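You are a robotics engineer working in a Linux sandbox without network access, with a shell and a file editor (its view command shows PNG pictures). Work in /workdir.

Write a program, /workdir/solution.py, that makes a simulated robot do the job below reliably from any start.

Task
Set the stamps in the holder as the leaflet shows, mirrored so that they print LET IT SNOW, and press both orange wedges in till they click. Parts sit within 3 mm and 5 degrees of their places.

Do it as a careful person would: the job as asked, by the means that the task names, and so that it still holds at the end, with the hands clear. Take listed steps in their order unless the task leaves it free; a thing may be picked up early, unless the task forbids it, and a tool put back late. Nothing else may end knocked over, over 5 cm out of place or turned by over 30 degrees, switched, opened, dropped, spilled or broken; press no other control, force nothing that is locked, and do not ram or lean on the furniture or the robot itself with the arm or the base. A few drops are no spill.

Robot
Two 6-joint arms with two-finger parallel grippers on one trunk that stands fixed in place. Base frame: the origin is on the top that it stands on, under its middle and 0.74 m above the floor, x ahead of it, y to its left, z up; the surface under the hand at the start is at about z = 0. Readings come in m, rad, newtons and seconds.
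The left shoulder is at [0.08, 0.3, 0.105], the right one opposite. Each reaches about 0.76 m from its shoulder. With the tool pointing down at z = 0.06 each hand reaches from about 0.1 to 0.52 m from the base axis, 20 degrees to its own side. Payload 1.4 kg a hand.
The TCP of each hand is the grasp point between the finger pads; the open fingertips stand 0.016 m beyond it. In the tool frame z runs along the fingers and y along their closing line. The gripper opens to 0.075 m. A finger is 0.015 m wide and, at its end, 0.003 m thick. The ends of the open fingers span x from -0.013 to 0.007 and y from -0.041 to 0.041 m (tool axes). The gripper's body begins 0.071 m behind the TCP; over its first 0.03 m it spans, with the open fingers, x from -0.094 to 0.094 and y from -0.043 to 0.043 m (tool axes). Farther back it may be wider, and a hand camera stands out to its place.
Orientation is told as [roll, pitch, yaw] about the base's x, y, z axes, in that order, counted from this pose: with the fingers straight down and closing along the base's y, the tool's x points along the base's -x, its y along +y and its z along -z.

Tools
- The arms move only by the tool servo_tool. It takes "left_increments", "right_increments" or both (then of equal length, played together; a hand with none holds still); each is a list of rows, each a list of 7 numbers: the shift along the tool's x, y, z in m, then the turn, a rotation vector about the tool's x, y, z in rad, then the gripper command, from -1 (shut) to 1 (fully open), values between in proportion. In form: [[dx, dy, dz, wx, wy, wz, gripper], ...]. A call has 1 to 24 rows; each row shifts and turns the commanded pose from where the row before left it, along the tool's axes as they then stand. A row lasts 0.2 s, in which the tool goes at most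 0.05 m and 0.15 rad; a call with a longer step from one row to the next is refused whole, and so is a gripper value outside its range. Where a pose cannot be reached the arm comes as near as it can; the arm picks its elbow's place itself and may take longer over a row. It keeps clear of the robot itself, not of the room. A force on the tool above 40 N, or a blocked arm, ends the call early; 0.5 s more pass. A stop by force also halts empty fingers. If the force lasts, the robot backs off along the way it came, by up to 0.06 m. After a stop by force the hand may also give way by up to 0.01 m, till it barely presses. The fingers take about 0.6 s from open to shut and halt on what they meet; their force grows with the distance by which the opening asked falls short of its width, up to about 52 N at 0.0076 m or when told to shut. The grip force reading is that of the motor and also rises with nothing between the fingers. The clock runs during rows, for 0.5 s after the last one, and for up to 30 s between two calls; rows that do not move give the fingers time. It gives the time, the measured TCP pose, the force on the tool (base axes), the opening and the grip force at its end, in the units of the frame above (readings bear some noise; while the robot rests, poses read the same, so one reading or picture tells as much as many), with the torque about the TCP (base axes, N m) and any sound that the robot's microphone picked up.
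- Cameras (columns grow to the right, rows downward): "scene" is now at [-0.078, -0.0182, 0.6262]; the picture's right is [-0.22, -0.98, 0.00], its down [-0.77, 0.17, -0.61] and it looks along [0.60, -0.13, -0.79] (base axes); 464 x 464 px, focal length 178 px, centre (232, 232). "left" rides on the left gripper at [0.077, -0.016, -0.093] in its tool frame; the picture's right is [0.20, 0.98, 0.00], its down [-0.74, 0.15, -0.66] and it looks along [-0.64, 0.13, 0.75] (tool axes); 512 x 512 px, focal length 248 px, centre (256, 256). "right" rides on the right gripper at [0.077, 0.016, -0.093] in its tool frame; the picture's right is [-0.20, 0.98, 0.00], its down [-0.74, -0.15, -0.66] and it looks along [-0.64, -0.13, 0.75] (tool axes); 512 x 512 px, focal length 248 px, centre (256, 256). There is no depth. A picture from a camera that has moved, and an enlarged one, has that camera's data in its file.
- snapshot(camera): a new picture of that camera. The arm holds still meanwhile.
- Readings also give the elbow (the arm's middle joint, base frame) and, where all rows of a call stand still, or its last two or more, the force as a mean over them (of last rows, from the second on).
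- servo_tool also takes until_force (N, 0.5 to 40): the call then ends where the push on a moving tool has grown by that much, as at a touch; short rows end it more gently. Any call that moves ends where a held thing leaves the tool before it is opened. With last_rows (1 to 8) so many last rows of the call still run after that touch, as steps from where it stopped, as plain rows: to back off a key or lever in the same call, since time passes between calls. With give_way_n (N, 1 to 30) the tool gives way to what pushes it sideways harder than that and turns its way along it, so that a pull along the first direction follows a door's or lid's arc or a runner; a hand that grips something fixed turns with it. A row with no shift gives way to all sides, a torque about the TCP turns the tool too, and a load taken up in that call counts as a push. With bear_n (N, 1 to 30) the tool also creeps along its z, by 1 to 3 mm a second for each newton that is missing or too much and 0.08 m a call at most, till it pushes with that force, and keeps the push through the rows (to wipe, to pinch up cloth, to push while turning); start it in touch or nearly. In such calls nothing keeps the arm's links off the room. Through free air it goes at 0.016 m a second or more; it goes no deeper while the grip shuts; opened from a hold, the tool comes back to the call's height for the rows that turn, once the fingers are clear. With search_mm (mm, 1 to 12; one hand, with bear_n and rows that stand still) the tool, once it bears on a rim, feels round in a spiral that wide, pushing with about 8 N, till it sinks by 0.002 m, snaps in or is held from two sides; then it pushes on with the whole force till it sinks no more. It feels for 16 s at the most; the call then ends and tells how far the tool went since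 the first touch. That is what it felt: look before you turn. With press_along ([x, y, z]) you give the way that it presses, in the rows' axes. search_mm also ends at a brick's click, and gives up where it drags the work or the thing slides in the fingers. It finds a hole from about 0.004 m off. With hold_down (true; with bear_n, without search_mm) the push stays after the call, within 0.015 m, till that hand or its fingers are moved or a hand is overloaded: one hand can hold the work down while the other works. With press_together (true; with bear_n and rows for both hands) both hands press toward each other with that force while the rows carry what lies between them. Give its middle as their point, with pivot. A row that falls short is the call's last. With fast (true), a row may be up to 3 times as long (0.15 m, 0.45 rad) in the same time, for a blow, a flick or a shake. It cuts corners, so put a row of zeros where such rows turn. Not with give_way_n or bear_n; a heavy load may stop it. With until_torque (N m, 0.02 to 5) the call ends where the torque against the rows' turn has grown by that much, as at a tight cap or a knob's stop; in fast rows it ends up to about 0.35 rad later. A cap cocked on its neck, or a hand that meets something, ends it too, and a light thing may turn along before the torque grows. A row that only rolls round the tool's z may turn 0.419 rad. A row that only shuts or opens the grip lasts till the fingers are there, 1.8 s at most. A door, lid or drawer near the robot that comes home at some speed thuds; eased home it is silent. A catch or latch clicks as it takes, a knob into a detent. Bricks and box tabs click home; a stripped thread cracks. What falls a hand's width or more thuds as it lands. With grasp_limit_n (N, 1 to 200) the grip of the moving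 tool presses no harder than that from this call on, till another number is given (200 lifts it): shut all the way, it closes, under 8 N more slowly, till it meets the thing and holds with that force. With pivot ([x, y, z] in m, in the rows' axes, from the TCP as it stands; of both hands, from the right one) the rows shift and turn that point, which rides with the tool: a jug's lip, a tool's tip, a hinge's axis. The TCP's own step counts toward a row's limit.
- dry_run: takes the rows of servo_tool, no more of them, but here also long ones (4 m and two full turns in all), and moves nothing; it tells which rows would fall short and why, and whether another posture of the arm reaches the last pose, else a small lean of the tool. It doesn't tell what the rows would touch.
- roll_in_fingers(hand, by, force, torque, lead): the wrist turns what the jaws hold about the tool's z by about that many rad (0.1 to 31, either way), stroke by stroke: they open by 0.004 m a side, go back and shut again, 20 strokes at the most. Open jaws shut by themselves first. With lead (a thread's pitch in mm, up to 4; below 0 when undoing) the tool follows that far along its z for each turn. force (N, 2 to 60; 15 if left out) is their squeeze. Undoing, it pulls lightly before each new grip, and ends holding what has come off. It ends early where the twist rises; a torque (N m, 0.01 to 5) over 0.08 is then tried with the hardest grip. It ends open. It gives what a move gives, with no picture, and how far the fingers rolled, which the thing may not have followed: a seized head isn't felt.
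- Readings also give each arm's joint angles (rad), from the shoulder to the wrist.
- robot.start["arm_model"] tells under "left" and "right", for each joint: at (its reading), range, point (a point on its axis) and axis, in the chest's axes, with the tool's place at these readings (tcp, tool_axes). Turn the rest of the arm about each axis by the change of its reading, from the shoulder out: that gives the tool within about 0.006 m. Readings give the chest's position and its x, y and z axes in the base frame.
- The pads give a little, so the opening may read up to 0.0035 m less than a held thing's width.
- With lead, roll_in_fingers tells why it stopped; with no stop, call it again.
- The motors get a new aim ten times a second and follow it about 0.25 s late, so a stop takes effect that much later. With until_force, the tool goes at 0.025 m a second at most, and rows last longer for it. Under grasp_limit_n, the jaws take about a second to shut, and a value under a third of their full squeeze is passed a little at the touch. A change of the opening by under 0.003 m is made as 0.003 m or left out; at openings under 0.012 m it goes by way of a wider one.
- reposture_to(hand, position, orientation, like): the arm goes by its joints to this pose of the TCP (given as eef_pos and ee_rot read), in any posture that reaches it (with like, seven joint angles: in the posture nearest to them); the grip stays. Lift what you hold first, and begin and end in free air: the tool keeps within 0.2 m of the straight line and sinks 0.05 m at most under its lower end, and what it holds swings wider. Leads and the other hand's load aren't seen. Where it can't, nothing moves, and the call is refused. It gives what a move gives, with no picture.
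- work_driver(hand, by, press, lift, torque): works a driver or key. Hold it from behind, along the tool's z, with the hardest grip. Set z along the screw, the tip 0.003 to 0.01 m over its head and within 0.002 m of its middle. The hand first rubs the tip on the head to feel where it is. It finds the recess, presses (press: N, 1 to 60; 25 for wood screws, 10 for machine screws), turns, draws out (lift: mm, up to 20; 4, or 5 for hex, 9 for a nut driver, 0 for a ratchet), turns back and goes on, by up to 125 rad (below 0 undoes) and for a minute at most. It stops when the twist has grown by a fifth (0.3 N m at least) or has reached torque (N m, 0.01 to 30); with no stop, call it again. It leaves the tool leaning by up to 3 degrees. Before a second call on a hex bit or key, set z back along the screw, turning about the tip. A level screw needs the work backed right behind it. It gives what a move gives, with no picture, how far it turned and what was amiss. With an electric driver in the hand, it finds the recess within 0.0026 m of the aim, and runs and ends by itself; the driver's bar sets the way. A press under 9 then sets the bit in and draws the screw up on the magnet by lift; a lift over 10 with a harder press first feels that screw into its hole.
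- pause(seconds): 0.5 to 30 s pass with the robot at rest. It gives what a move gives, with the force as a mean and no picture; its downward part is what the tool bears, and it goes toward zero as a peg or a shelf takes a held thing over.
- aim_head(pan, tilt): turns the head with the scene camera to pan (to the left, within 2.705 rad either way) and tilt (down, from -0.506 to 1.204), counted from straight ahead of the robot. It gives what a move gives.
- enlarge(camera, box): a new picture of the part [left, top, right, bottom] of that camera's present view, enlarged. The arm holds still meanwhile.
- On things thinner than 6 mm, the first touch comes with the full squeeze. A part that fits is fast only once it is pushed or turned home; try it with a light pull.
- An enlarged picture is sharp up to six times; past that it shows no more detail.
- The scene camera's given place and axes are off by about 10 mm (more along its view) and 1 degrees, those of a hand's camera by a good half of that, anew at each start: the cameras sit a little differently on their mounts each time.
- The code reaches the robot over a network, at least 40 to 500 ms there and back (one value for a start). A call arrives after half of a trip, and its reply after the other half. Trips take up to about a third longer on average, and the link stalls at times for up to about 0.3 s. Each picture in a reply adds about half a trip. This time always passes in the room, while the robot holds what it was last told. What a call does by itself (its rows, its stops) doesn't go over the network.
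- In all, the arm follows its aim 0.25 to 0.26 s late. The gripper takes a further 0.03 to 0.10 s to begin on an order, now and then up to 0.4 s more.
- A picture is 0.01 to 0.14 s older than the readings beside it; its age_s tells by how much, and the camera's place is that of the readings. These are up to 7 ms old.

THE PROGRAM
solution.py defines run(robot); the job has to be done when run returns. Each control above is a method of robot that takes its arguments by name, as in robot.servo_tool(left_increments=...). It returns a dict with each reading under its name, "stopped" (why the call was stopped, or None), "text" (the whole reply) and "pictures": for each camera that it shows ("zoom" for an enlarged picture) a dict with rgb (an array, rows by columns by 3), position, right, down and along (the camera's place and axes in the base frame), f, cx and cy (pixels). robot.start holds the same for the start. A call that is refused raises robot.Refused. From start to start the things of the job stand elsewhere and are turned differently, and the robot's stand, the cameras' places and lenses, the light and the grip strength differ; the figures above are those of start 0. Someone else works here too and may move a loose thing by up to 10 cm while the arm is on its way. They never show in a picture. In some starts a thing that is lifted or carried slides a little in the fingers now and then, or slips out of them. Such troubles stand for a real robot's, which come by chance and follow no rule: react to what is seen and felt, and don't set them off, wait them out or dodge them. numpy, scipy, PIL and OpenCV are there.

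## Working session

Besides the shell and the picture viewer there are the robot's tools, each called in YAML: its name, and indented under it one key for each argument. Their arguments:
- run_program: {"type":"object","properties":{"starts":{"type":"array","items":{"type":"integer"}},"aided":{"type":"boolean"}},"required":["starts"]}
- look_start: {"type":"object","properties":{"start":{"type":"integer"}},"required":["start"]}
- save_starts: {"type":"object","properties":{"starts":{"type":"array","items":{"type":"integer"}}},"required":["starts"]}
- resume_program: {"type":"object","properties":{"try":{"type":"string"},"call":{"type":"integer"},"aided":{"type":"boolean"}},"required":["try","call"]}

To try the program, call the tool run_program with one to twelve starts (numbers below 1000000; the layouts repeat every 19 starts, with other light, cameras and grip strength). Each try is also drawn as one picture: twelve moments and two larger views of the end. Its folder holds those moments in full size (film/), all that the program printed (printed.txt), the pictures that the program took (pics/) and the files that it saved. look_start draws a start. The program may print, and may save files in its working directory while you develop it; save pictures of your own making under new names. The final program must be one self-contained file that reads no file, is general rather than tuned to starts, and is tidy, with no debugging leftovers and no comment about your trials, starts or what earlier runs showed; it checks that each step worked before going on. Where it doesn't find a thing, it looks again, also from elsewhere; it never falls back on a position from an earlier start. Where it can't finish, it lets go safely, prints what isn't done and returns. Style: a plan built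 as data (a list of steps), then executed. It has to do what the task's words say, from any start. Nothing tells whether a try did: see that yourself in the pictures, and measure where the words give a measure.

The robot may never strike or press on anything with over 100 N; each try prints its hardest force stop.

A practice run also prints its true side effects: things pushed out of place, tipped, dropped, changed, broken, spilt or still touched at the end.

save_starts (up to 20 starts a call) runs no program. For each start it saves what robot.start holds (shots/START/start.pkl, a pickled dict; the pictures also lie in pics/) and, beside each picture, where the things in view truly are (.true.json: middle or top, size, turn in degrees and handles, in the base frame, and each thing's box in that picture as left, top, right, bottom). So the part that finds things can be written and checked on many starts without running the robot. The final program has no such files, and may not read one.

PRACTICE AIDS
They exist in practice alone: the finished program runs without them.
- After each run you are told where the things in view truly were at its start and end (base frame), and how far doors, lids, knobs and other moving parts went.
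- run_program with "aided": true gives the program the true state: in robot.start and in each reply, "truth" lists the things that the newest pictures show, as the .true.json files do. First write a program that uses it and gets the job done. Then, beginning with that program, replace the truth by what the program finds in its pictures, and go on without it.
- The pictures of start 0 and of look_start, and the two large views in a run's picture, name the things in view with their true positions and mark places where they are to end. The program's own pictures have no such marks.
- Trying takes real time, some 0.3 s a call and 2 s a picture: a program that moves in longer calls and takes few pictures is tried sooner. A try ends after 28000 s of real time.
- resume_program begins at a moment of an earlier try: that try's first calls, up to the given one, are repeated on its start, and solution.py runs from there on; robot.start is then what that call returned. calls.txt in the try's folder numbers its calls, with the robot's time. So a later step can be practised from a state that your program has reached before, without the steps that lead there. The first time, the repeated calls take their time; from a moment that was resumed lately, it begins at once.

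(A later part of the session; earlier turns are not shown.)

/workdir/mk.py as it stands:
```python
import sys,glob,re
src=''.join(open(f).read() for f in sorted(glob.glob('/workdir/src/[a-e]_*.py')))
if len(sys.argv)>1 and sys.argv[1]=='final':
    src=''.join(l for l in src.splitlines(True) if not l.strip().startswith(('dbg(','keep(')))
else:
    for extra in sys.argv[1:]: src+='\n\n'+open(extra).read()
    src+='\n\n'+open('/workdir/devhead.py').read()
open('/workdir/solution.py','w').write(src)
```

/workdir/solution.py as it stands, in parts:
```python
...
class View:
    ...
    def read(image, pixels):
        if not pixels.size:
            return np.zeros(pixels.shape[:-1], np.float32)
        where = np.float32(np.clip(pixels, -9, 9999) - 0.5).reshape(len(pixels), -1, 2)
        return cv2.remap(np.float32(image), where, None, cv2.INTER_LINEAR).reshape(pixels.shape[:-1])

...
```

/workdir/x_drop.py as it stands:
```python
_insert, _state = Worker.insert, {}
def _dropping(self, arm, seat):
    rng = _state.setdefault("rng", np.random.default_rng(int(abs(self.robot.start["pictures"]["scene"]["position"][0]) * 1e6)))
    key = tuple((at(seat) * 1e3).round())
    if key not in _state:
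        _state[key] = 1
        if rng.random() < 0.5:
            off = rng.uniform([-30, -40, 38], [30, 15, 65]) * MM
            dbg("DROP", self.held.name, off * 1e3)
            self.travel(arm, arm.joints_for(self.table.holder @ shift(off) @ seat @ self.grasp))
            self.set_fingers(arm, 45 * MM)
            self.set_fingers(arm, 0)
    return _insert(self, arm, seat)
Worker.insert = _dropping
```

```bash
cd /workdir; cat src/c_plan.py
```

```text
# ---------------------------------------------------------------------------- what stands where

class Terrain:
    """A map of how high things stand on the table."""

    CELL, CORNER, SHAPE = 2 * MM, np.array([-0.45, -1.0]), (680, 1000)
    FRAME = shift(*(CORNER + CELL * (np.array(SHAPE) - 1) / 2), 0)

    def __init__(self, heights=0.0):
        self.heights = np.zeros(self.SHAPE, np.float32) + np.float32(heights)

    def add(self, points, height=None):
        """Stand a block on the outline of these points."""
        cells = (points[:, :2] - self.CORNER) / self.CELL
        outline = cv2.convexHull(np.int32(cells[:, ::-1] * 16))
        inside = cv2.fillConvexPoly(np.zeros(self.SHAPE, np.uint8), outline, 1, shift=4) > 0
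        self.heights[inside] = np.maximum(self.heights[inside], points[:, Z].max() if height is None else height)

    def widened(self, by, floor=0.0):
        return Terrain(np.maximum(cv2.dilate(self.heights, disc(round(by / self.CELL))), floor))

    def under(self, points):
        cells = np.clip(np.rint((points[..., :2] - self.CORNER) / self.CELL), 0, np.array(self.SHAPE) - 1).astype(int)
        return self.heights[cells[..., 0], cells[..., 1]]

    def clearance(self, poses, points):
        points = carry(poses, points)
        return (points[..., Z] - self.under(points)).min(-1)


class Table:
    """All that is known of the things on the table."""

    def __init__(self, arms):
        self.arms = arms
        self.ground, self.fixed = Terrain(), Terrain(SHIRT_TOP)
        self.board = self.holder = None
        self.parts, self.rows = [], [[] for _ in ROWS]
        self.leads, self.dead_ends, self.bans = [], [], []

    def lay_out(self, view):
        """Map the board, the leaflet that leans behind it, the shirt and the robot's feet."""
        def patch(mask, height):
            plan = np.uint8(view.flatten(mask, shift(0, 0, height) @ Terrain.FRAME, Terrain.SHAPE, Terrain.CELL) > 0.5)
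            plan = cv2.morphologyEx(cv2.morphologyEx(plan, cv2.MORPH_OPEN, disc(3)), cv2.MORPH_CLOSE, disc(8))
            return [outline[:, 0, ::-1] * Terrain.CELL + Terrain.CORNER for outline in outlines(plan)
                    if cv2.contourArea(outline) * Terrain.CELL ** 2 > 0.003]

        greens = [outline for outline in patch(view.green, BOARD_TOP)
                  if norm(outline - at(self.holder)[:2]).min() < 0.3]
        if not greens:
            raise Trouble("the board is not in sight")
        self.board = cv2.boxPoints(cv2.minAreaRect(np.float32(np.vstack(greens))))
        self.ground = Terrain()
        self.ground.add(self.board, BOARD_TOP)
        xs = Terrain.CORNER[X] + Terrain.CELL * np.arange(Terrain.SHAPE[0])
        leaflet = np.minimum((xs - self.board[:, X].max() - 8 * MM) * LEAFLET_SLOPE, LEAFLET_TOP)
        self.fixed = Terrain(np.maximum(self.ground.heights, leaflet[:, None]))
        shirt = patch(view.teal, 0)
        for height in np.arange(0.01, SHIRT_TOP + MM, 0.02):
            covered = view.flatten(view.teal, shift(0, 0, height - 0.01) @ Terrain.FRAME, Terrain.SHAPE, Terrain.CELL)
            for outline in shirt:
                heap = Terrain()
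                heap.add(outline, height + 0.01)
                self.fixed.heights = np.maximum(self.fixed.heights, heap.heights * (cv2.blur(covered, (9, 9)) > 0.3))
        self.fixed.add(0.05 * ROUND, 0.06)
        for arm in self.arms:
            self.fixed.add(arm.base + rectangle(0.036, 0.1)[:, :2], 0.012)

    def terrain(self, without=None):
        """All that stands on the table, but for one part."""
        terrain = Terrain(self.fixed.heights)
        if self.holder is not None:
            terrain.add(carry(self.holder, rectangle(*HOLDER_HALF)))
        for part in self.parts:
            if part is not without:
                terrain.add(carry(part.pose, part.solid.envelope))
        for lead in self.leads:
            terrain.add(lead + STAMP_SOLID.corners * 1.4)
        return terrain

    def over_holder(self, points):
        return (abs(carry(np.linalg.inv(self.holder), points)[:, :2]) < HOLDER_HALF).all(1)

    def supports(self, point):
        """The heights of what a part near a point may rest on: table, board, holder or the stamps in it."""
        points = cloud(point, 20 * MM)
        on_holder = self.over_holder(points)
        heights = list(np.unique(self.ground.under(points[~on_holder])))
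        return heights + [HOLDER_TOP + height for height in (-SLOT_DEPTH, 0, STAMP_SIDE - SLOT_DEPTH) if on_holder.any()]

    def region(self):
        """The least and the greatest x and y at which a part may lie."""
        low, high = self.board.min(0), self.board.max(0)
        return np.array([-0.01, low[Y] - 0.2]), high + [6 * MM, 0.2]

    def loose(self):
        return [part for part in self.parts if part.seat is None]

    def strays(self):
        """The loose parts that lie on the holder or in a slot."""
        return [part for part in self.loose() if self.over_holder(carry(part.pose, 0.5 * part.solid.corners)).any()]

    def named(self, name):
        return [part for part in self.loose() if part.name == name]

    def complete(self):
        return len(self.parts) >= len(KIT)

    def free_spots(self, part):
        """Places on the board where a part can be put down and gripped again."""
        terrain = self.terrain(part).widened(34 * MM)
        low, high = self.board.min(0) + 30 * MM, self.board.max(0) - 30 * MM
        spots = grid(np.arange(low[X], high[X], 0.035), np.arange(low[Y], high[Y], 0.035), [BOARD_TOP])
        return spots[abs(terrain.under(spots) - BOARD_TOP) < MM]


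# ---------------------------------------------------------------------------- grips and routes

HOVER, SKYLINE = 40 * MM, 40 * MM
GRIP = DOWN @ shift(-2 * MM, 0, -17.5 * MM)
CLOSING_AXES = np.array([turn(Z, a * DEG) for a in (90, -90, 0, 180)] + [turn(X, a * DEG) for a in (90, -90)])
GRASPS = (CLOSING_AXES[:, None] @ turn(Y, np.arange(72) * 5 * DEG) @ GRIP).reshape(-1, 4, 4)
ON_THE_FACE = np.repeat([0, 0, 0, 0, 1, 1], 72)
YAWS, TILTS = np.arange(12) * 30 * DEG, np.arange(-60, 51, 5) * DEG
APPROACHES = (turn(Z, YAWS)[:, None] @ turn(Y, TILTS) @ GRIP).reshape(-1, 4, 4)
RESTS = spun(FACES, len(YAWS))


def nearest_grasp(tools):
    """The index in GRASPS for tool poses in the part's frame."""
    return (tools[..., :3, :3].reshape(*tools.shape[:-2], 9) @ GRASPS[:, :3, :3].reshape(-1, 9).T).argmax(-1)


# For each way of resting on a free spot: the approaches that meet two faces squarely, and their grasps.
REST_APPROACHES = np.array([[(yaw + side) % len(YAWS) * len(TILTS) + tilt
                             for side in range(0, len(YAWS), 3) for tilt in range(len(TILTS))]
                            for yaw in range(len(YAWS)) for _ in FACES])
REST_GRASPS = nearest_grasp(np.linalg.inv(RESTS)[:, None] @ APPROACHES[REST_APPROACHES])


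def opening_for(skew):
    """How wide the fingers open for a part that lies askew between them."""
    return OPENING + STAMP_SIDE * (np.cos(skew) + abs(np.sin(skew)) - 1)


def hovering(tool, height=HOVER):
    """The tool drawn back upward, square to its closing line."""
    closing = tool[..., :3, Y]
    return shift(height * unit([0, 0, 1] - closing * closing[..., Z:])) @ tool


class Reach:
    """Tells how well an arm can take up poses among the things on the table."""

    def __init__(self, table, arm, without=None, opening=OPENING):
        self.arm = arm
        self.bans = [tool for banned, tool in table.bans if banned is arm]
        self.tips, self.bulk = arm.shape(opening)
        self.terrain = table.terrain(without)
        self.snug, self.roomy = self.terrain.widened(4 * MM), self.terrain.widened(6 * MM)

    def cost(self, tools, hover=HOVER):
        """From 0 for an easy pose up to infinity for one that cannot be had."""
        shape, tools = tools.shape[:-2], tools.reshape(-1, 4, 4)
        joints = self.arm.joints_for(np.array([tools, hovering(tools, hover)]))
        slack = self.arm.slack(joints).min(0)
        possible = (slack > 0.03) & (tools[:, Z, Z] < -0.6) & (abs(tools[:, Z, Y]) < 0.55)
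        costs, tools = np.full(len(tools), np.inf), tools[possible]
        tips = self.terrain.clearance(tools, self.tips)
        bulk = np.minimum(self.roomy.clearance(tools, self.bulk) / (14 * MM),
                          self.arm.room(joints[:, possible]).min(0) / (22 * MM))
        costs[possible] = (np.where((tips > 0) & (bulk > 0.15), 0, np.inf) + 0.6 * (1 - tools[:, Z, Z] ** 2)
                           + 1.2 * (self.snug.clearance(tools, self.tips) < 0) + 1.3 * np.clip(1 - bulk, 0, 1)
                           + 6 * np.maximum(0.15 - slack[possible], 0))
        for ban in self.bans if len(tools) else ():
            distance, angle = apart(ban, tools)
            costs[possible] += 2.0 * ((distance < 20 * MM) & (angle < 20 * DEG))
        return costs.reshape(shape)


class Route:
    """The cheapest chain of grips that gets a part to its seat, by way of free spots where needed."""

    def __init__(self, table, part, seat):
        self.table, self.part, self.seat = table, part, table.holder @ seat
        self.tries = 2
        self.reach = {arm: Reach(table, arm, part) for arm in table.arms}
        self.spots = table.free_spots(part)
        self.awkward = ON_THE_FACE * (0.3 if part.name == WEDGE else 2.0)
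        lowest = part.solid.rest_height(FACES).min()
        tools = shift(self.spots + [0, 0, lowest])[:, None] @ APPROACHES
        detour = 0.5 * (norm(self.spots - at(part.pose)) + norm(self.spots - at(self.seat)))
        picks, self.puts, self.put_tilts, self.holding = {}, {}, {}, {}
        for arm, reach in self.reach.items():
            picks[arm] = reach.cost(tools)
            askew = abs(TILTS[:, None] - TILTS) / (10 * DEG)
            options = picks[arm].reshape(-1, len(YAWS), 1, len(TILTS)) + np.where(askew < 1.6, 0.5 * askew ** 2, np.inf)
            self.puts[arm] = options.min(-1).reshape(picks[arm].shape) + detour[:, None]
            self.put_tilts[arm] = options.argmin(-1).reshape(picks[arm].shape)
            self.holding[arm] = self.setting_costs(arm, GRASPS).min(0)
        upside_down = np.where(RESTS[:, Z, Z] < -0.5, 2, 0)
        for _ in range(4):
            self.resting = 1 + upside_down + np.minimum.reduce(
                [(picks[arm][:, REST_APPROACHES] + np.minimum(self.holding[arm] + self.awkward, 20)[REST_GRASPS]).min(-1)
                 for arm in picks])
            for arm in picks:
                np.minimum.at(self.holding[arm], REST_GRASPS, self.putting_costs(arm).min(0, initial=np.inf))

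    def setting_costs(self, arm, grasps):
        """The cost of setting the part straight into its seat with each grasp, either way round."""
        grasps = ways_round(self.part.name)[:, None] @ grasps
        tips = carry(grasps, self.reach[arm].tips)
        toward_neighbour = np.where(tips[..., Z] < STAMP_SOLID.top + 2 * MM, -tips[..., Y], 0).max(-1)
        fitting = ((abs(grasps[..., X, Y]) > 0.95) & (grasps[..., Z, Z] < -np.cos(28 * DEG))
                   & (toward_neighbour < self.part.solid.corners[:, Y].max()))
        costs, grasps = np.full(fitting.shape, np.inf), grasps[fitting]
        tools = shift(0, 0, 1.5 * MM) @ self.seat @ grasps
        costs[fitting] = self.reach[arm].cost(tools, 30 * MM) + 3 * (1 - grasps[:, Z, Z] ** 2)
        return costs

    def putting_costs(self, arm):
        return self.puts[arm][:, REST_APPROACHES] + self.resting[:, :, None]

    def forgo(self, spot):
        for puts in self.puts.values():
            puts[norm(self.spots - spot) < 60 * MM] += 10

    def first_grip(self):
        """The cost, arm, tool pose and skew of the best grip on the part as it lies; askew only at need."""
        options = []
        for skew in np.array([0, -12, 12, -24, 24, -36, 36]) * DEG:
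            tools = swivelled(self.part.pose, skew) @ GRASPS
            for arm in self.reach:
                reach = Reach(self.table, arm, self.part, opening_for(skew))
                costs = reach.cost(tools) + self.holding[arm] + self.awkward + (2 + abs(skew)) * (skew != 0)
                options.append((costs.min(), arm, tools[costs.argmin()], skew))
        return min(options, key=lambda option: option[0])

    def goal(self, arm, grasp):
        """The part's pose in its seat if it is best set there with this grasp, else None."""
        costs = self.setting_costs(arm, grasp[None])[:, 0]
        if self.tries > 0 and costs.min() < self.stopover(arm, grasp)[0] + 1:
            return self.seat @ ways_round(self.part.name)[costs.argmin()]
        return None

    def stopover(self, arm, grasp):
        """The cost of the best free spot for the part in this grasp, the spot and the tool's turn there."""
        costs = np.where(REST_GRASPS == nearest_grasp(grasp), self.putting_costs(arm), np.inf)
        if not np.isfinite(costs).any():
            return np.inf, None, None
        spot, rest, link = np.unravel_index(costs.argmin(), costs.shape)
        approach = REST_APPROACHES[rest, link]
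        approach += self.put_tilts[arm][spot, approach] - approach % len(TILTS)
        return costs.min(), self.spots[spot], APPROACHES[approach]


def lookouts(table, arm, point, distances, margin, rolls=(0,)):
    """Joint readings from which the hand camera sees a point well, and the camera's poses there."""
    yaw, tilt, roll, distance = grid(np.arange(24) * 15 * DEG, np.arange(-40, 21, 10) * DEG, rolls, distances).T
    aim = carry(arm.eye(), distance[:, None] * unit(np.array([0, -0.33, 1])))
    tools = shift(point) @ turn(Z, yaw) @ turn(Y, tilt) @ turn(X, roll) @ DOWN @ shift(-aim)
    joints = arm.joints_for(tools)
    possible = arm.slack(joints) > 0.08
    joints, tools = joints[possible], tools[possible]
    skyline = table.terrain().widened(margin, SKYLINE)
    clear = (skyline.clearance(tools, np.vstack(arm.shape(OPENING))) > margin) & (arm.room(joints) > 20 * MM)
    screens = table.fixed.widened(14 * MM)
    for post in [np.zeros(2)] + [each.base for each in table.arms]:
        screens.add(post + 0.055 * ROUND, 0.15)
    sights = point + np.linspace(0.15, 1, 25)[:, None, None] * (at(tools @ arm.eye()) - point)
    clear &= (sights[..., Z] > screens.under(sights)).all(0)
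    return joints[clear], tools[clear] @ arm.eye()


def path_over(terrain, arm, points, corners, margin):
    """Joint waypoints through the corners, with the arm raised so that the points clear the terrain."""
    line = polyline(corners, 0.08)
    high = line.copy()
    high[:, 1], high[:, 2] = np.maximum(line[:, 1] - 0.9, -0.9), np.minimum(line[:, 2], 1.9)
    raised = np.linspace(line, high, 30, axis=1)
    clearance = terrain.clearance(arm.tool(raised), points)
    need = (clearance >= np.minimum(margin, clearance.max(1, keepdims=True))).argmax(1)
    need = np.maximum.reduce([need, np.r_[need[1:], 0], np.r_[0, need[:-1]]])
    need = np.minimum(np.maximum.accumulate(need), np.maximum.accumulate(need[::-1])[::-1])
    return np.vstack([raised[np.arange(len(line)), need], line[-1]])


def find_path(terrain, arm, points, start, end, margin):
    """The direct path if it keeps off the robot itself, else the detour that does so best."""
    wanted = np.minimum(arm.room(np.array([start, end])).min() - 2 * MM, 18 * MM)
    best = (-np.inf, None)
    for via in ((start + end) / 2, np.r_[start[0], end[1:]], np.r_[end[0], start[1:]], arm.ready,
                np.r_[0, end[1:]], np.r_[0, start[1:]]):
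        path = path_over(terrain, arm, points, [start, via, end], margin)
        best = top_of([best, (arm.room(path).min(), path)])
        if best[0] > wanted:
            break
    return best[1]
```

```bash
cd /workdir; cat src/d_work.py; cat devhead.py
```

```text
# ---------------------------------------------------------------------------- moving and looking

class Mishap(Exception):
    """A move did not go as planned; the step may be tried again."""


class Stop(Mishap):
    """The robot ended a move early."""


class Body:
    """The robot's arms and cameras, in true poses."""

    FULLY_OPEN = 75 * MM

    def __init__(self, robot):
        self.robot, start = robot, robot.start
        self.arms = [Arm(side, start) for side in ("right", "left")]
        self.table = Table(self.arms)
        self.joints = {arm: arm.inverse(reported_tool(start, arm.side)) for arm in self.arms}
        self.aim = dict(self.joints)
        self.opening = {arm: self.FULLY_OPEN for arm in self.arms}
        self.lenses, self.gains = dict(start["pictures"]), {}
        self.scene_error = np.eye(4)
        self.readings, self.clicks = start, 0
        self.held, self.grasp, self.active = None, None, None
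        self.in_doubt, self.chance = False, np.random.default_rng(0)

    def tool(self, arm):
        return arm.tool(self.joints[arm])

    def width(self, arm):
        return self.readings[arm.side + "_gripper_width"]

    def lose(self, part):
        """Forget a part, but not to look where it was."""
        self.table.parts.remove(part)
        self.table.leads.append(np.r_[at(part.pose)[:2], np.mean(self.table.supports(at(part.pose))) + STAMP_SIDE / 2])

    def play(self, arm, rows, **options):
        grip = 2 * self.opening[arm] / self.FULLY_OPEN - 1
        for first in range(0, len(rows), 24):
            increments = [[*map(float, row), grip] for row in rows[first:first + 24]]
            try:
                reply = self.robot.servo_tool(**{arm.side + "_increments": increments}, **options)
            except self.robot.Refused as refusal:
                self.aim[arm] = self.joints[arm]
                raise Mishap(f"a move was refused: {refusal}") from None
            self.readings = reply
            self.joints[arm] = arm.inverse(reported_tool(reply, arm.side))
            self.clicks += bool(re.search("heard:.*(snap|click)", reply["text"]))
            dbg("  play", arm.side, len(increments), "t", reply["t"], at(self.tool(arm)) * 1e3, "F", reply[arm.side + "_wrist_force"], "w", self.width(arm), reply["stopped"] or "", [l for l in reply["text"].split("\n") if l[:5] not in ("left_", "right", "chest", "head ", "left ") and l[:2] != "t:" or "reach" in l] or "")
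            dropped = self.held and self.width(arm) < 8 * MM
            if dropped or reply["stopped"] or "out of reach" in reply["text"]:
                self.aim[arm] = self.joints[arm]
                if dropped:
                    self.held.put(self.tool(arm) @ np.linalg.inv(self.grasp))
                    self.lose(self.held)
                    self.held = None
                    raise Mishap("the part slipped out")
                raise Stop(reply["stopped"]) if reply["stopped"] else Mishap("a pose was out of reach")

    def follow(self, arm, waypoints, pace=0.04, **options):
        """Drive through joint waypoints in as few rows as the pace allows; a repeated one is a halt."""
        rows, here = [], self.aim[arm]
        for leg in np.split(waypoints, np.flatnonzero((np.diff(waypoints, axis=0) == 0).all(1)) + 1):
            leg = np.vstack([here, leg])
            distance, angle = apart(arm.forward(leg[:-1]), arm.forward(leg[1:]))
            effort = np.maximum.reduce([distance / pace, angle / 0.13, abs(np.diff(leg, axis=0)).max(1) / 0.2])
            run = np.r_[0, np.cumsum(effort + 1e-9)]
            where = np.linspace(0, run[-1], int(run[-1]) + 2)
            poses = arm.forward(vectors(*(np.interp(where, run, joint) for joint in leg.T)))
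            rows += [*step_between(poses[:-1], poses[1:]), np.zeros(6)]
            here = leg[-1]
        self.aim[arm] = here
        self.play(arm, rows, **options)

    def settle(self, arm, share=0.25):
        """In free air, let part of what the arm trails its command count toward the next move."""
        self.aim[arm] = self.aim[arm] + share * (self.joints[arm] - self.aim[arm])

    def straight(self, arm, start, end):
        """Joint waypoints along a straight line, ending with a halt."""
        joints = arm.joints_for(start @ twist(np.r_[np.linspace(0, 1, 7)[1:], 1][:, None] * step_between(start, end)))
        if (arm.slack(joints) < -0.03).any():
            raise Mishap("a pose is out of reach")
        return joints

    def move(self, arm, *tools, pace=0.012, **options):
        """Go straight from pose to pose."""
        poses = [arm.tool(self.aim[arm]), *tools]
        self.follow(arm, np.vstack([self.straight(arm, a, b) for a, b in zip(poses, tools)])[:-1], pace, **options)
        dbg("  off", step_between(tools[-1], self.tool(arm)) / np.repeat([MM, DEG], 3))

    def feel(self, arm, tool, force, pace=2 * MM):
        """Go slowly toward a pose; true if something was met on the way."""
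        try:
            self.move(arm, tool, pace=pace, until_force=force)
        except Stop:
            return True
        return False

    def travel(self, arm, joints, margin=12 * MM):
        """Go over everything on the table to these joint readings, once the other arm is at home."""
        if self.active not in (None, arm):
            self.go_home(self.active)
        self.active = arm
        points = np.vstack(arm.shape(max(self.opening[arm], OPENING)))
        if self.held:
            points = np.vstack([points, carry(np.linalg.inv(self.grasp), self.held.solid.envelope)])
        skyline = self.table.terrain(self.held).widened(margin + 2 * MM, SKYLINE)
        self.follow(arm, find_path(skyline, arm, points, self.aim[arm], joints, margin))
        self.settle(arm)
        if apart(arm.forward(self.joints[arm]), arm.forward(joints))[0] > 20 * MM:
            raise Mishap("the arm fell short")

    def go_home(self, arm):
        self.active = None
        self.travel(arm, arm.home, 30 * MM)
        self.active = None

    def set_fingers(self, arm, opening):
        self.opening[arm] = opening
        self.play(arm, np.zeros((1, 6)))

    def release(self, arm):
        self.set_fingers(arm, min(self.width(arm) + 11 * MM, self.FULLY_OPEN))

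    def look(self, arm=None, around=None):
        """A picture from a hand's camera or else the scene's, enlarged round some points if they are given."""
        camera = arm.side if arm else "scene"
        if around is None:
            picture = self.lenses[camera] = self.robot.snapshot(camera=camera)["pictures"][camera]
        else:
            lens = self.lenses[camera]
            size = len(lens["rgb"])
            place = self.tool(arm) @ arm.eye() if arm else reported_camera(lens) @ self.scene_error
            local = carry(np.linalg.inv(place), around)
            pixels = size / 2 + lens["f"] * local[:, :2] / np.maximum(local[:, 2:], 0.02)
            side = int(np.clip(np.ptp(pixels, axis=0).max(), size / 6, size - 2))
            left, top = (int(v) for v in np.clip((pixels.min(0) + pixels.max(0) - side) / 2, 0, size - side))
            picture = self.robot.enlarge(camera=camera, box=[left, top, left + side, top + side])["pictures"]["zoom"]
        if self.gains.get(camera) is None:
            self.gains[camera] = white_balance([picture])
        gains = self.gains[camera]
        return View(picture, self.tool(arm) @ arm.eye() if arm else reported_camera(picture) @ self.scene_error,
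                    np.ones(3, np.float32) if gains is None else gains)


class Finder(Body):
    """Finds the holder and the parts, and calibrates the arms."""

    def clear_the_view(self):
        for arm in self.arms:
            self.go_home(arm)

    def holder_from_above(self):
        """The holder's pose and the close picture that shows it; the head looks round for it if need be."""
        for pan in (None, 0.0, -0.5, 0.5):
            if pan is not None:
                self.robot.aim_head(pan=pan, tilt=0.95)
            rough = self.look().find_holder()
            if rough is not None:
                view = self.look(around=carry(rough, 1.4 * rectangle(*HOLDER_HALF)))
                holder = view.find_holder()
                if holder is not None:
                    arrows = carry(holder @ HALF_TURNS, grid([38.5, 40.5], [-2, 0, 2], [0]) * MM)
                    return holder @ HALF_TURNS[view.sample(view.red_ink, arrows).sum(1).argmax()], view
        raise Trouble("the holder is not in sight")

    def find_holder(self):
        holder, view = self.holder_from_above()
        self.calibration = Calibration(self.arms, moved_to(holder, view.point_at(view.pixels(at(holder)), HOLDER_TOP)))
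        self.table.holder = self.calibration.holder()
        self.align_scene(holder, view)

    def align_scene(self, holder, view):
        """Correct the scene camera's pose so that it sees the holder where it is, and map the table."""
        self.scene_error = self.scene_error @ np.linalg.inv(view.place) @ self.table.holder @ np.linalg.inv(holder) @ view.place
        dbg("scene error", step_between(np.eye(4), self.scene_error) / np.repeat([MM, DEG], 3))
        self.table.lay_out(self.look())

    def calibrate(self, side):
        """Look at the holder from postures that differ as much as can be."""
        arm = next(arm for arm in self.arms if arm.side == side)
        holder = self.table.holder
        joints, cameras = lookouts(self.table, arm, at(holder), [0.22, 0.29, 0.36], 40 * MM, np.array([-20, 0, 20]) * DEG)
        corners = carry(np.linalg.inv(cameras), carry(holder, rectangle(*HOLDER_HALF)))
        slopes = corners[..., :2] / corners[..., 2:]
        framed = (abs(slopes) < 0.88).all((1, 2)) & (slopes[..., Y] < 0.12).all(1)
        steep = unit(at(cameras) - at(holder))[:, Z] > 0.55
        joints = joints[framed & steep]
        if not len(joints):
            raise Trouble(f"the {side} camera cannot get the holder in view")
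        novelty = 9 - norm(joints - np.median(joints, 0))
        good = 0
        for _ in range(10):
            chosen = joints[novelty.argmax()]
            novelty = np.minimum(novelty, norm((joints - chosen) * [1, 1, 1, 1, 1, 0.5]))
            try:
                self.travel(arm, chosen, 35 * MM)
            except Mishap:
                self.recover()
                continue
            good += self.sight_holder(arm, self.look(arm, carry(self.table.holder, rectangle(*np.add(HOLDER_HALF, 0.035)))))
            if good == 6:
                break
        if good < 3:
            raise Trouble(f"the {side} arm could not be calibrated")
        dbg("errors", arm.errors / np.r_[[DEG] * 10, [MM] * 3, [DEG] * 3], at(self.table.holder) * 1e3)
        self.opening[arm] = OPENING
        self.go_home(arm)

    def sight_holder(self, arm, view):
        """Take a view of the whole holder into the calibration."""
        holder = view.find_holder()
        if holder is None:
            return False
        holder = np.linalg.inv(view.place) @ nearest(holder @ HALF_TURNS, self.table.holder)
        keep("sight", arm.side, self.joints[arm], holder)
        taken = self.calibration.saw_holder(arm, self.joints[arm], holder)
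        if not taken and apart(view.place @ holder, self.table.holder)[0] > 12 * MM:
            self.calibration.loosen_holder(0.1, 0.5)
            taken = self.calibration.saw_holder(arm, self.joints[arm], holder)
        self.move_holder(self.calibration.holder())
        return taken

    def sense_holder(self, arm):
        """The holder's pose as the hand camera sees it from close by; it is sought anew if it has been moved."""
        holder, share = self.look(arm).fit_holder(self.table.holder)
        keep("sense", arm.side, arm.errors, self.joints[arm], holder)
        dbg("  holder", share, step_between(self.table.holder, holder) / np.repeat([MM, DEG], 3))
        if share < 0.3:
            self.recover()
            looks = []
            for _ in range(4):
                view = self.visit(at(self.table.holder), [0.29, 0.36], looks, radius=None, arms=[arm])
                if view is not None and self.sight_holder(arm, view):
                    break
            raise Mishap("the holder is not where it was")
        return holder

    def move_holder(self, holder):
        for part in sum(self.table.rows, []):
            part.put(holder @ part.seat)
        self.table.holder = holder

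    def survey(self):
        """Find and read all the parts."""
        self.align_scene(*self.holder_from_above())
        self.search(self.table.complete)
        dbg("parts", [(part.name, (at(part.pose) * 1e3).round().tolist(), round(float(part.pose[Z, Z]), 2)) for part in self.table.parts])

    def search(self, done):
        """Look from above, then with the hands all over the table, till what is wanted has been found."""
        self.table.dead_ends = []
        self.glance()
        self.follow_leads()
        if done():
            return
        if self.active:
            self.go_home(self.active)
            self.glance()
            self.follow_leads()
        low, high = self.table.region()
        spots = grid(np.arange(0.1, high[X], 0.18), np.arange(low[Y] + 0.1, high[Y], 0.18), [0.02])
        hidden_first = np.argsort(np.min([norm(spots[:, :2] - arm.base - [0.08, 0.08 * arm.outward]) for arm in self.arms], 0)
                                  + 0.5 * (spots[:, Y] > 0))
        for spot in spots[hidden_first]:
            if done():
                return
            view = self.visit(spot, [0.28, 0.36], [], radius=None)
            if view:
                self.notice(view)
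                self.follow_leads()

    def glance(self):
        """Note from above whatever looks like a part and is not known."""
        low, high = self.table.region()
        middle = (low[Y] + high[Y]) / 2
        for ys in ((low[Y] + 0.05, middle + 0.03), (middle - 0.03, high[Y] - 0.05)):
            self.notice(self.look(around=grid([0.05, high[X]], ys, [0.02])))

    def unexplained(self, view, parts):
        """The patches in a view that look like parts on the table, other than these."""
        low, high = self.table.region()
        pixels = grid(np.arange(view.size[1]), np.arange(view.size[0]))[:, ::-1] + 0.5
        points = view.point_at(pixels, 0.034)[:, :2]
        mask = view.parts & ((points > low) & (points < high)).all(1).reshape(view.parts.shape)
        mask &= 1 - view.cover(carry(self.table.holder @ shift(41 * MM, 0, 0), rectangle(7 * MM, 10 * MM)))
        for part in parts:
            if view.within(view.pixels(at(part.pose)), -100):
                mask &= 1 - view.cover(carry(part.pose, part.solid.envelope * 1.25))
        return mask

    def notice(self, view):
        table = self.table
        mask = self.unexplained(view, table.parts)
        for point in view.blobs(cv2.morphologyEx(mask, cv2.MORPH_OPEN, disc(2))):
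            known = [*table.leads, *table.dead_ends]
            if point[X] < table.board[:, X].max() + 8 * MM and all(norm(point - other) > 18 * MM for other in known):
                table.leads.append(point)
        dbg("leads", len(table.leads))

    def follow_leads(self):
        table = self.table
        while table.leads:
            lead = min(table.leads, key=lambda point: point[Y])
            looks, count = [], len(table.parts)
            for _ in range(3):
                view = self.visit(lead, [0.17, 0.22, 0.3], looks)
                if view is None:
                    break
                self.examine(view)
                if any(norm(at(part.pose) - lead) < 25 * MM for part in table.parts) or view.sample(view.parts, lead + 0.5 * STAMP_SOLID.corners).mean() < 0.1:
                    break
            if len(table.parts) <= count:
                table.dead_ends.append(lead)
            table.leads = [other for other in table.leads if other is not lead]

    def visit(self, point, distances, looks, faces=None, radius=65 * MM, arms=None):
        """Take a picture of a point with a hand, from a new direction or one that shows certain faces."""
        options = []
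        for arm in arms or self.arms:
            joints, cameras = lookouts(self.table, arm, point, distances, 18 * MM)
            away = unit(at(cameras) - point)
            costs = (3 * abs(away[:, Z] - 0.82) + 4 * norm(at(cameras) - point) + 0.5 * (arm is not self.active)
                     + 0.15 * abs(joints - self.joints[arm]).max(1, initial=0) + 0.25 * self.chance.random(len(joints)))
            for look in looks:
                costs += 4 * np.maximum(away @ look - 0.6, 0)
            if faces is not None:
                costs -= 3 * np.clip(away @ faces.T, 0, 0.7).sum(1)
            options += [(cost, arm, q, look) for cost, q, look in zip(costs, joints, away)]
        for _ in range(3):
            if not options:
                break
            _, arm, joints, look = min(options, key=lambda option: option[0])
            if not self.held:
                self.opening[arm] = OPENING
            try:
                self.travel(arm, joints)
            except Mishap as mishap:
                dbg("MISHAP", mishap)
                self.recover()
                options = [option for option in options if option[1] is not arm or norm(option[2] - joints) > 0.6]
                continue
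            looks.append(look)
            return self.look(arm, cloud(point, radius) if radius else None)
        return None

    def examine(self, view):
        """Bring the list of loose parts up to date with a close picture; returns the parts that it shows."""
        table = self.table
        mask = self.unexplained(view, sum(table.rows, []))
        view.holder, view.veil = table.holder, view.veil | view.parts & ~mask
        rest, seen = mask.copy(), []
        for _ in range(6):
            _, thickness, _, pixel = cv2.minMaxLoc(cv2.distanceTransform(np.pad(rest, 1), cv2.DIST_L2, 3)[1:-1, 1:-1])
            point = view.point_at(np.array(pixel, float), 20 * MM)
            if thickness < 6 * MM * view.scale(point):
                break
            solid, score, pose = view.find_part(rest, point, table.supports(point), table.loose())
            rest &= 1 - cv2.circle(0 * rest, pixel, int(thickness), 1, -1)
            dbg(" part?", "wedge" if solid is WEDGE_SOLID else "stamp", score, at(pose) * 1e3)
            if score < 0.75 or not view.shows_well(carry(pose, solid.corners)):
                continue
            rest &= 1 - view.cover(carry(pose, solid.envelope * 1.1))
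            mask &= 1 - view.cover(carry(pose, solid.envelope * 1.1))
            near = [part for part in table.loose() if part.solid is solid and norm(at(part.pose) - at(pose)) < 16 * MM]
            part = near[0] if near else Part(solid, pose)
            dbg("  moved", step_between(part.body, nearest(pose @ CUBE_TURNS, part.body)) / np.repeat([MM, DEG], 3) if near else "new")
            part.saw(view, pose)
            dbg("  is", part.name, np.sort(part.match.ravel())[:-4:-1], "up", part.pose[Z, :3], "yaw", np.arctan2(part.pose[Y, X], part.pose[X, X]) / DEG - 90)
            table.parts += [] if near else [part]
            seen.append(part)
        for part in table.loose():
            points = carry(part.pose, 0.5 * part.solid.corners)
            if part not in seen and view.shows_well(points) and view.sample(mask | view.dark, points).mean() < 0.3:
                dbg("  gone", part.name)
                table.parts.remove(part)
        table.leads = [lead for lead in table.leads if all(norm(at(part.pose) - lead) > 12 * MM for part in seen)]
        return seen

    def recover(self):
        """Rise clear of whatever the hand has met and take up an easy posture."""
        arm = self.active
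        if arm is None:
            return
        with contextlib.suppress(Mishap):
            if not self.held and self.width(arm) > self.opening[arm] + 8 * MM:
                self.release(arm)
            if self.tool(arm)[Z, 3] < 0.08:
                self.move(arm, hovering(self.tool(arm), 30 * MM))
        with contextlib.suppress(Mishap):
            self.travel(arm, arm.ready)


import pickle as _pk, time as _tm
_notes = open("notes.txt", "w") if __name__ != "prog" else None
_calls = []
def dbg(*a):
    def f(v):
        if isinstance(v, (float, np.floating)): return "%.3f" % v
        if isinstance(v, np.ndarray): return np.array2string(v, precision=2, suppress_small=True, max_line_width=200)
        return str(v)
    print("[%d]" % len(_calls), *map(f, a), file=_notes, flush=True)
_kept = []
def keep(*a): _kept.append((len(_calls),) + a)
class _Logged:
    def __init__(s, r): s.r, s.start, s.Refused = r, r.start, r.Refused
    def __getattr__(s, name):
        def call(**k):
            try: out = getattr(s.r, name)(**k)
            except s.Refused as e:
                _calls.append((name, k, {"refused": str(e)})); dbg("REFUSED", e); raise
            _calls.append((name, k, out if "pictures" not in out else {**out, "pictures": {c: {**p, "rgb": cv2.imencode(".png", p["rgb"])[1]} for c, p in out["pictures"].items()}}))
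            return out
        return call
_run = run
def run(robot):
    t = _tm.process_time()
    try: _run(_Logged(robot))
    finally:
        dbg("cpu", _tm.process_time() - t)
        _pk.dump((robot.start, _calls), open("log.pkl", "wb"))
        _pk.dump(_kept, open("kept.pkl", "wb"))
```

```bash
cd /workdir; python3 mk.py x_drop.py; rm -rf src_024; cp -r src src_024; python3 -c "import ast;ast.parse(open('solution.py').read())"
```

```text
(no output)
```

run_program:
  starts: [152,153,154,155]

```text
start 152: the program ran to its end; ended at 2504 s after 1132 calls; force stops 0; side effects: none; picture: runs/024_start152/film.png
truly, at the start (base frame, m): letter l stamp middle [0.375, 0.164, 0.021], turned 159.0 degrees; letter t stamp middle [0.35, -0.449, 0.021], turned 24.0 degrees; snowflake peg stamp middle [0.298, 0.111, 0.021], turned 18.0 degrees; letter i stamp middle [0.258, -0.347, 0.021], turned 37.0 degrees; letter t stamp middle [0.386, 0.064, 0.021], turned 164.0 degrees; snowflake peg stamp middle [0.23, 0.115, 0.021], turned 92.0 degrees; letter s stamp middle [0.3, 0.056, 0.021], turned 125.0 degrees; letter n stamp middle [0.363, -0.392, 0.021], turned 168.0 degrees; letter o stamp middle [0.19, 0.125, 0.021], turned 176.0 degrees; letter w stamp middle [0.429, -0.023, 0.021], turned -51.0 degrees; snowflake peg stamp middle [0.181, -0.294, 0.021], turned 167.0 degrees; locking wedge middle [0.483, 0.003, 0.017], turned -97.0 degrees; locking wedge middle [0.348, -0.312, 0.017], turned -62.0 degrees; snowflake t-shirt middle [0.283, 0.379, 0.032], its own corners (two of the hem, then the upper outer ends) [[0.204, 0.375, 0.001], [0.276, 0.383, 0.001], [0.332, 0.281, 0.001], [0.228, 0.456, 0.001]], the middle of its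 top edge [0.367, 0.356, 0.005], 20% lying open; green project board middle [0.345, -0.12, 0.004], turned -90.0 degrees; stamp holder middle [0.305, -0.12, 0.018], turned -90.0 degrees
truly, at the end (base frame, m): letter l stamp middle [0.328, -0.19, 0.03], turned -90.0 degrees; letter e stamp middle [0.328, -0.166, 0.03], turned -90.0 degrees; letter t stamp middle [0.328, -0.069, 0.03], turned -90.0 degrees; snowflake peg stamp middle [0.283, -0.19, 0.03], turned 90.0 degrees; letter i stamp middle [0.328, -0.094, 0.03], turned -90.0 degrees; letter t stamp middle [0.329, -0.142, 0.03], turned -90.0 degrees; snowflake peg stamp middle [0.282, -0.069, 0.03], turned -90.0 degrees; letter s stamp middle [0.282, -0.166, 0.03], turned -90.0 degrees; letter n stamp middle [0.282, -0.142, 0.03], turned -90.0 degrees; letter o stamp middle [0.282, -0.117, 0.03], turned -90.0 degrees; letter w stamp middle [0.282, -0.093, 0.03], turned -90.0 degrees; snowflake peg stamp middle [0.329, -0.118, 0.03], turned 90.0 degrees; locking wedge middle [0.282, -0.047, 0.029], turned 90.0 degrees; locking wedge middle [0.328, -0.047, 0.029], turned 91.0 degrees
Done: both rows are set and both wedges have clicked.

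start 153: the program ran to its end; ended at 1232 s after 649 calls; force stops 0; side effects: none; picture: runs/024_start153/film.png
truly, at the start (base frame, m): letter l stamp middle [0.307, -0.04, 0.021], turned -117.0 degrees; letter t stamp middle [0.436, -0.424, 0.021], turned -179.0 degrees; snowflake peg stamp middle [0.195, 0.135, 0.021], turned 98.0 degrees; letter i stamp middle [0.228, -0.527, 0.012], turned 19.0 degrees; letter t stamp middle [0.445, -0.009, 0.021], turned -129.0 degrees; snowflake peg stamp middle [0.12, 0.074, 0.013], turned -87.0 degrees; letter s stamp middle [0.333, 0.069, 0.021], turned -159.0 degrees; letter n stamp middle [0.354, -0.397, 0.021], turned -25.0 degrees; letter o stamp middle [0.194, 0.058, 0.021], turned -125.0 degrees; letter w stamp middle [0.489, -0.144, 0.021], turned 180.0 degrees; snowflake peg stamp middle [0.205, -0.32, 0.021], turned -154.0 degrees; locking wedge middle [0.343, 0.008, 0.017], turned 120.0 degrees; locking wedge middle [0.407, -0.321, 0.017], turned 108.0 degrees; snowflake t-shirt middle [0.283, 0.329, 0.032], its own corners (two of the hem, then the upper outer ends) [[0.204, 0.325, 0.001], [0.276, 0.333, 0.001], [0.332, 0.231, 0.001], [0.228, 0.406, 0.001]], the middle of its top edge [0.367, 0.306, 0.005], 20% lying open; green project board middle [0.345, -0.17, 0.004], turned -90.0 degrees; stamp holder middle [0.305, -0.17, 0.018], turned -90.0 degrees
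truly, at the end (base frame, m): letter l stamp middle [0.328, -0.24, 0.03], turned -90.0 degrees; letter e stamp middle [0.328, -0.216, 0.03], turned -90.0 degrees; letter t stamp middle [0.328, -0.192, 0.03], turned -90.0 degrees; snowflake peg stamp middle [0.282, -0.24, 0.03], turned 90.0 degrees; letter i stamp middle [0.328, -0.144, 0.03], turned 90.0 degrees; letter t stamp middle [0.328, -0.12, 0.03], turned -90.0 degrees; snowflake peg stamp middle [0.232, -0.243, 0.02], turned -90.0 degrees; letter s stamp middle [0.281, -0.213, 0.03], turned -90.0 degrees; letter n stamp middle [0.305, -0.214, 0.052], turned 90.0 degrees; letter o stamp middle [0.194, 0.058, 0.021], turned -125.0 degrees; letter w stamp middle [0.489, -0.144, 0.021], turned -180.0 degrees; snowflake peg stamp middle [0.328, -0.168, 0.03], turned -90.0 degrees; locking wedge middle [0.328, -0.098, 0.029], turned -91.0 degrees; locking wedge middle [0.407, -0.321, 0.017], turned 108.0 degrees
Stopped: N cannot be gripped where it lies. Not done: set N in row 2; set O in row 2; set W in row 2; set * in row 2; set wedge in row 2; press the wedge of row 2 home; check both rows; withdraw the hands

start 154: the program ran to its end; ended at 1616 s after 772 calls; force stops 0; side effects: none; picture: runs/024_start154/film.png
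truly, at the start (base frame, m): letter l stamp middle [0.362, 0.149, 0.021], turned -83.0 degrees; letter e stamp middle [0.197, -0.176, 0.021], turned -3.0 degrees; letter t stamp middle [0.318, -0.278, 0.021], turned 80.0 degrees; snowflake peg stamp middle [0.148, 0.165, 0.012], turned 155.0 degrees; letter i stamp middle [0.181, -0.265, 0.021], turned 70.0 degrees; letter t stamp middle [0.47, -0.08, 0.021], turned -96.0 degrees; snowflake peg stamp middle [0.224, 0.057, 0.021], turned -89.0 degrees; letter s stamp middle [0.373, 0.201, 0.021], turned -57.0 degrees; letter n stamp middle [0.388, -0.351, 0.021], turned 40.0 degrees; letter o stamp middle [0.211, 0.097, 0.021], turned -80.0 degrees; letter w stamp middle [0.45, -0.148, 0.021], turned -94.0 degrees; locking wedge middle [0.433, -0.288, 0.017], turned -103.0 degrees; locking wedge middle [0.492, -0.22, 0.017], turned 97.0 degrees; snowflake t-shirt middle [0.283, 0.379, 0.032], its own corners (two of the hem, then the upper outer ends) [[0.204, 0.375, 0.001], [0.276, 0.383, 0.001], [0.332, 0.281, 0.001], [0.228, 0.456, 0.001]], the middle of its top edge [0.367, 0.356, 0.005], 20% lying open; green project board middle [0.345, -0.12, 0.004], turned -90.0 degrees; stamp holder middle [0.305, -0.12, 0.018], turned -90.0 degrees
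truly, at the end (base frame, m): letter l stamp middle [0.328, -0.19, 0.03], turned -90.0 degrees; letter e stamp middle [0.328, -0.166, 0.03], turned -90.0 degrees; letter t stamp middle [0.328, -0.142, 0.03], turned -90.0 degrees; snowflake peg stamp middle [0.282, -0.19, 0.03], turned 90.0 degrees; letter i stamp middle [0.328, -0.094, 0.03], turned 90.0 degrees; letter t stamp middle [0.328, -0.07, 0.03], turned -90.0 degrees; snowflake peg stamp middle [0.282, -0.07, 0.03], turned 89.0 degrees; letter s stamp middle [0.282, -0.166, 0.03], turned -90.0 degrees; letter n stamp middle [0.282, -0.142, 0.03], turned 90.0 degrees; letter o stamp middle [0.282, -0.118, 0.03], turned -90.0 degrees; letter w stamp middle [0.282, -0.094, 0.03], turned -90.0 degrees; snowflake peg stamp middle [0.328, -0.118, 0.03], turned 90.0 degrees; locking wedge middle [0.282, -0.047, 0.029], turned -90.0 degrees; locking wedge middle [0.328, -0.047, 0.029], turned -90.0 degrees
Done: both rows are set and both wedges have clicked.

start 155: the program ran to its end; ended at 1781 s after 949 calls; force stops 0; side effects: none; picture: runs/024_start155/film.png
truly, at the start (base frame, m): letter l stamp middle [0.328, 0.082, 0.021], turned -90.0 degrees; letter e stamp middle [0.248, -0.325, 0.021], turned 17.0 degrees; letter t stamp middle [0.358, -0.401, 0.021], turned 106.0 degrees; snowflake peg stamp middle [0.193, 0.151, 0.021], turned 77.0 degrees; letter i stamp middle [0.216, -0.226, 0.021], turned 144.0 degrees; letter t stamp middle [0.415, 0.04, 0.021], turned 68.0 degrees; snowflake peg stamp middle [0.207, 0.228, 0.021], turned 137.0 degrees; letter s stamp middle [0.439, 0.154, 0.021], turned -99.0 degrees; letter n stamp middle [0.433, -0.361, 0.021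], turned 177.0 degrees; letter o stamp middle [0.279, 0.098, 0.021], turned 136.0 degrees; letter w stamp middle [0.424, -0.26, 0.021], turned 68.0 degrees; snowflake peg stamp middle [0.201, -0.157, 0.021], turned 140.0 degrees; locking wedge middle [0.48, -0.121, 0.017], turned -104.0 degrees; locking wedge middle [0.486, 0.03, 0.017], turned -126.0 degrees; snowflake t-shirt middle [0.283, 0.429, 0.032], its own corners (two of the hem, then the upper outer ends) [[0.204, 0.425, 0.001], [0.276, 0.433, 0.001], [0.332, 0.331, 0.001], [0.228, 0.506, 0.001]], the middle of its top edge [0.367, 0.406, 0.005], 20% lying open; green project board middle [0.345, -0.07, 0.004], turned -90.0 degrees
truly, at the end (base frame, m): letter l stamp middle [0.328, -0.14, 0.03], turned -90.0 degrees; letter e stamp middle [0.328, -0.116, 0.03], turned -90.0 degrees; letter t stamp middle [0.328, -0.02, 0.03], turned -90.0 degrees; snowflake peg stamp middle [0.282, -0.14, 0.03], turned 90.0 degrees; letter i stamp middle [0.328, -0.044, 0.03], turned 90.0 degrees; letter t stamp middle [0.328, -0.092, 0.03], turned -90.0 degrees; snowflake peg stamp middle [0.282, -0.02, 0.03], turned -90.0 degrees; letter s stamp middle [0.282, -0.116, 0.03], turned -90.0 degrees; letter n stamp middle [0.282, -0.092, 0.03], turned 90.0 degrees; letter o stamp middle [0.282, -0.068, 0.03], turned -90.0 degrees; letter w stamp middle [0.282, -0.044, 0.03], turned -90.0 degrees; snowflake peg stamp middle [0.328, -0.068, 0.03], turned 90.0 degrees; locking wedge middle [0.282, 0.003, 0.029], turned 90.0 degrees; locking wedge middle [0.328, 0.003, 0.029], turned 90.0 degrees
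Done: both rows are set and both wedges have clicked.
```

```bash
cd /workdir; for r in runs/024_start15*; do echo == $r; grep "DROP\|MISHAP\|UNDO\|REFUSED\|gone\|cpu" $r/notes.txt | cut -c1-140; done
```

```text
== runs/024_start152
[92] DROP L [28.66 10.25 57.  ]
[95] MISHAP the part slipped out
[102]   gone None
[193] MISHAP the part needs another grip
[203] MISHAP the part needs another grip
[209] MISHAP the part needs another grip
[215] MISHAP the part needs another grip
[221] MISHAP the part needs another grip
[227] MISHAP the part needs another grip
[233] MISHAP the part needs another grip
[238] MISHAP the part needs another grip
[353] DROP * [-1.3  -9.97 51.55]
[356] MISHAP the part slipped out
[372] MISHAP the part needs another grip
[377] MISHAP the part needs another grip
[481] DROP T [-12.42 -29.01  40.34]
[484] MISHAP the part slipped out
[557]   gone wedge
[557] MISHAP the part is not where it was
[596] DROP wedge [-22.84   8.58  62.02]
[599] MISHAP the part slipped out
[643] DROP * [ 16.07 -17.9   52.84]
[646] MISHAP the part slipped out
[735] DROP O [ 3.52 -7.06 55.47]
[738] MISHAP the part slipped out
[743]   gone W
[794]   gone None
[871] MISHAP the part needs another grip
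[883] DROP W [ 26.86 -32.3   64.37]
[886] MISHAP the part slipped out
[900] MISHAP the part needs another grip
[965] DROP * [-24.38 -13.88  49.8 ]
[968] MISHAP the part slipped out
[1026]   gone wedge
[1026] MISHAP the part is not where it was
[1053] DROP wedge [28.85 -2.5  55.53]
[1056] MISHAP the part slipped out
[1132] cpu 340.746
== runs/024_start153
[120] DROP T [-23.14  -7.78  58.18]
[123] MISHAP the part slipped out
[277] DROP T [ 4.44  8.73 64.44]
[280] MISHAP the part slipped out
[371]   gone wedge
[371] MISHAP the part is not where it was
[398] DROP wedge [ 13.14 -22.05  38.69]
[401] MISHAP the part slipped out
[448] DROP * [-27.73  -6.84  39.17]
[451] MISHAP the part slipped out
[515] DROP N [ 24.   -24.25  49.25]
[518] MISHAP the part slipped out
[649] cpu 149.188
== runs/024_start154
[122] DROP E [-16.98  13.35  60.03]
[125] MISHAP the part slipped out
[196] DROP * [ -2.65 -22.73  53.26]
[199] MISHAP the part slipped out
[211] MISHAP the part needs another grip
[214] MISHAP the part needs another grip
[312]   gone wedge
[312] MISHAP the part is not where it was
[336] DROP wedge [ 20.58 -30.    64.03]
[339] MISHAP the part slipped out
[510] DROP N [-27.03   1.07  52.13]
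[513] MISHAP the part slipped out
[574] MISHAP the part needs another grip
[645] DROP * [ 9.61 13.96 59.03]
[648] MISHAP the part slipped out
[772] cpu 201.435
== runs/024_start155
[115] DROP E [-23.84 -19.98  45.21]
[118] MISHAP the part slipped out
[130] MISHAP the part needs another grip
[279] DROP T [-19.41 -25.07  44.29]
[283] MISHAP the part slipped out
[367]   gone wedge
[367] MISHAP the part is not where it was
[409] DROP wedge [ -0.59 -27.76  48.1 ]
[412] MISHAP the part slipped out
[587] DROP S [-10.08 -36.23  45.33]
[590] MISHAP the part slipped out
[595]   gone W
[604] MISHAP the part is not where it was
[637]   gone W
[701] DROP N [21.06 13.6  64.86]
[704] MISHAP the part slipped out
[729] MISHAP the part slipped out
[783] DROP O [-29.16 -37.    52.63]
[786] MISHAP the part slipped out
[949] cpu 244.965
```

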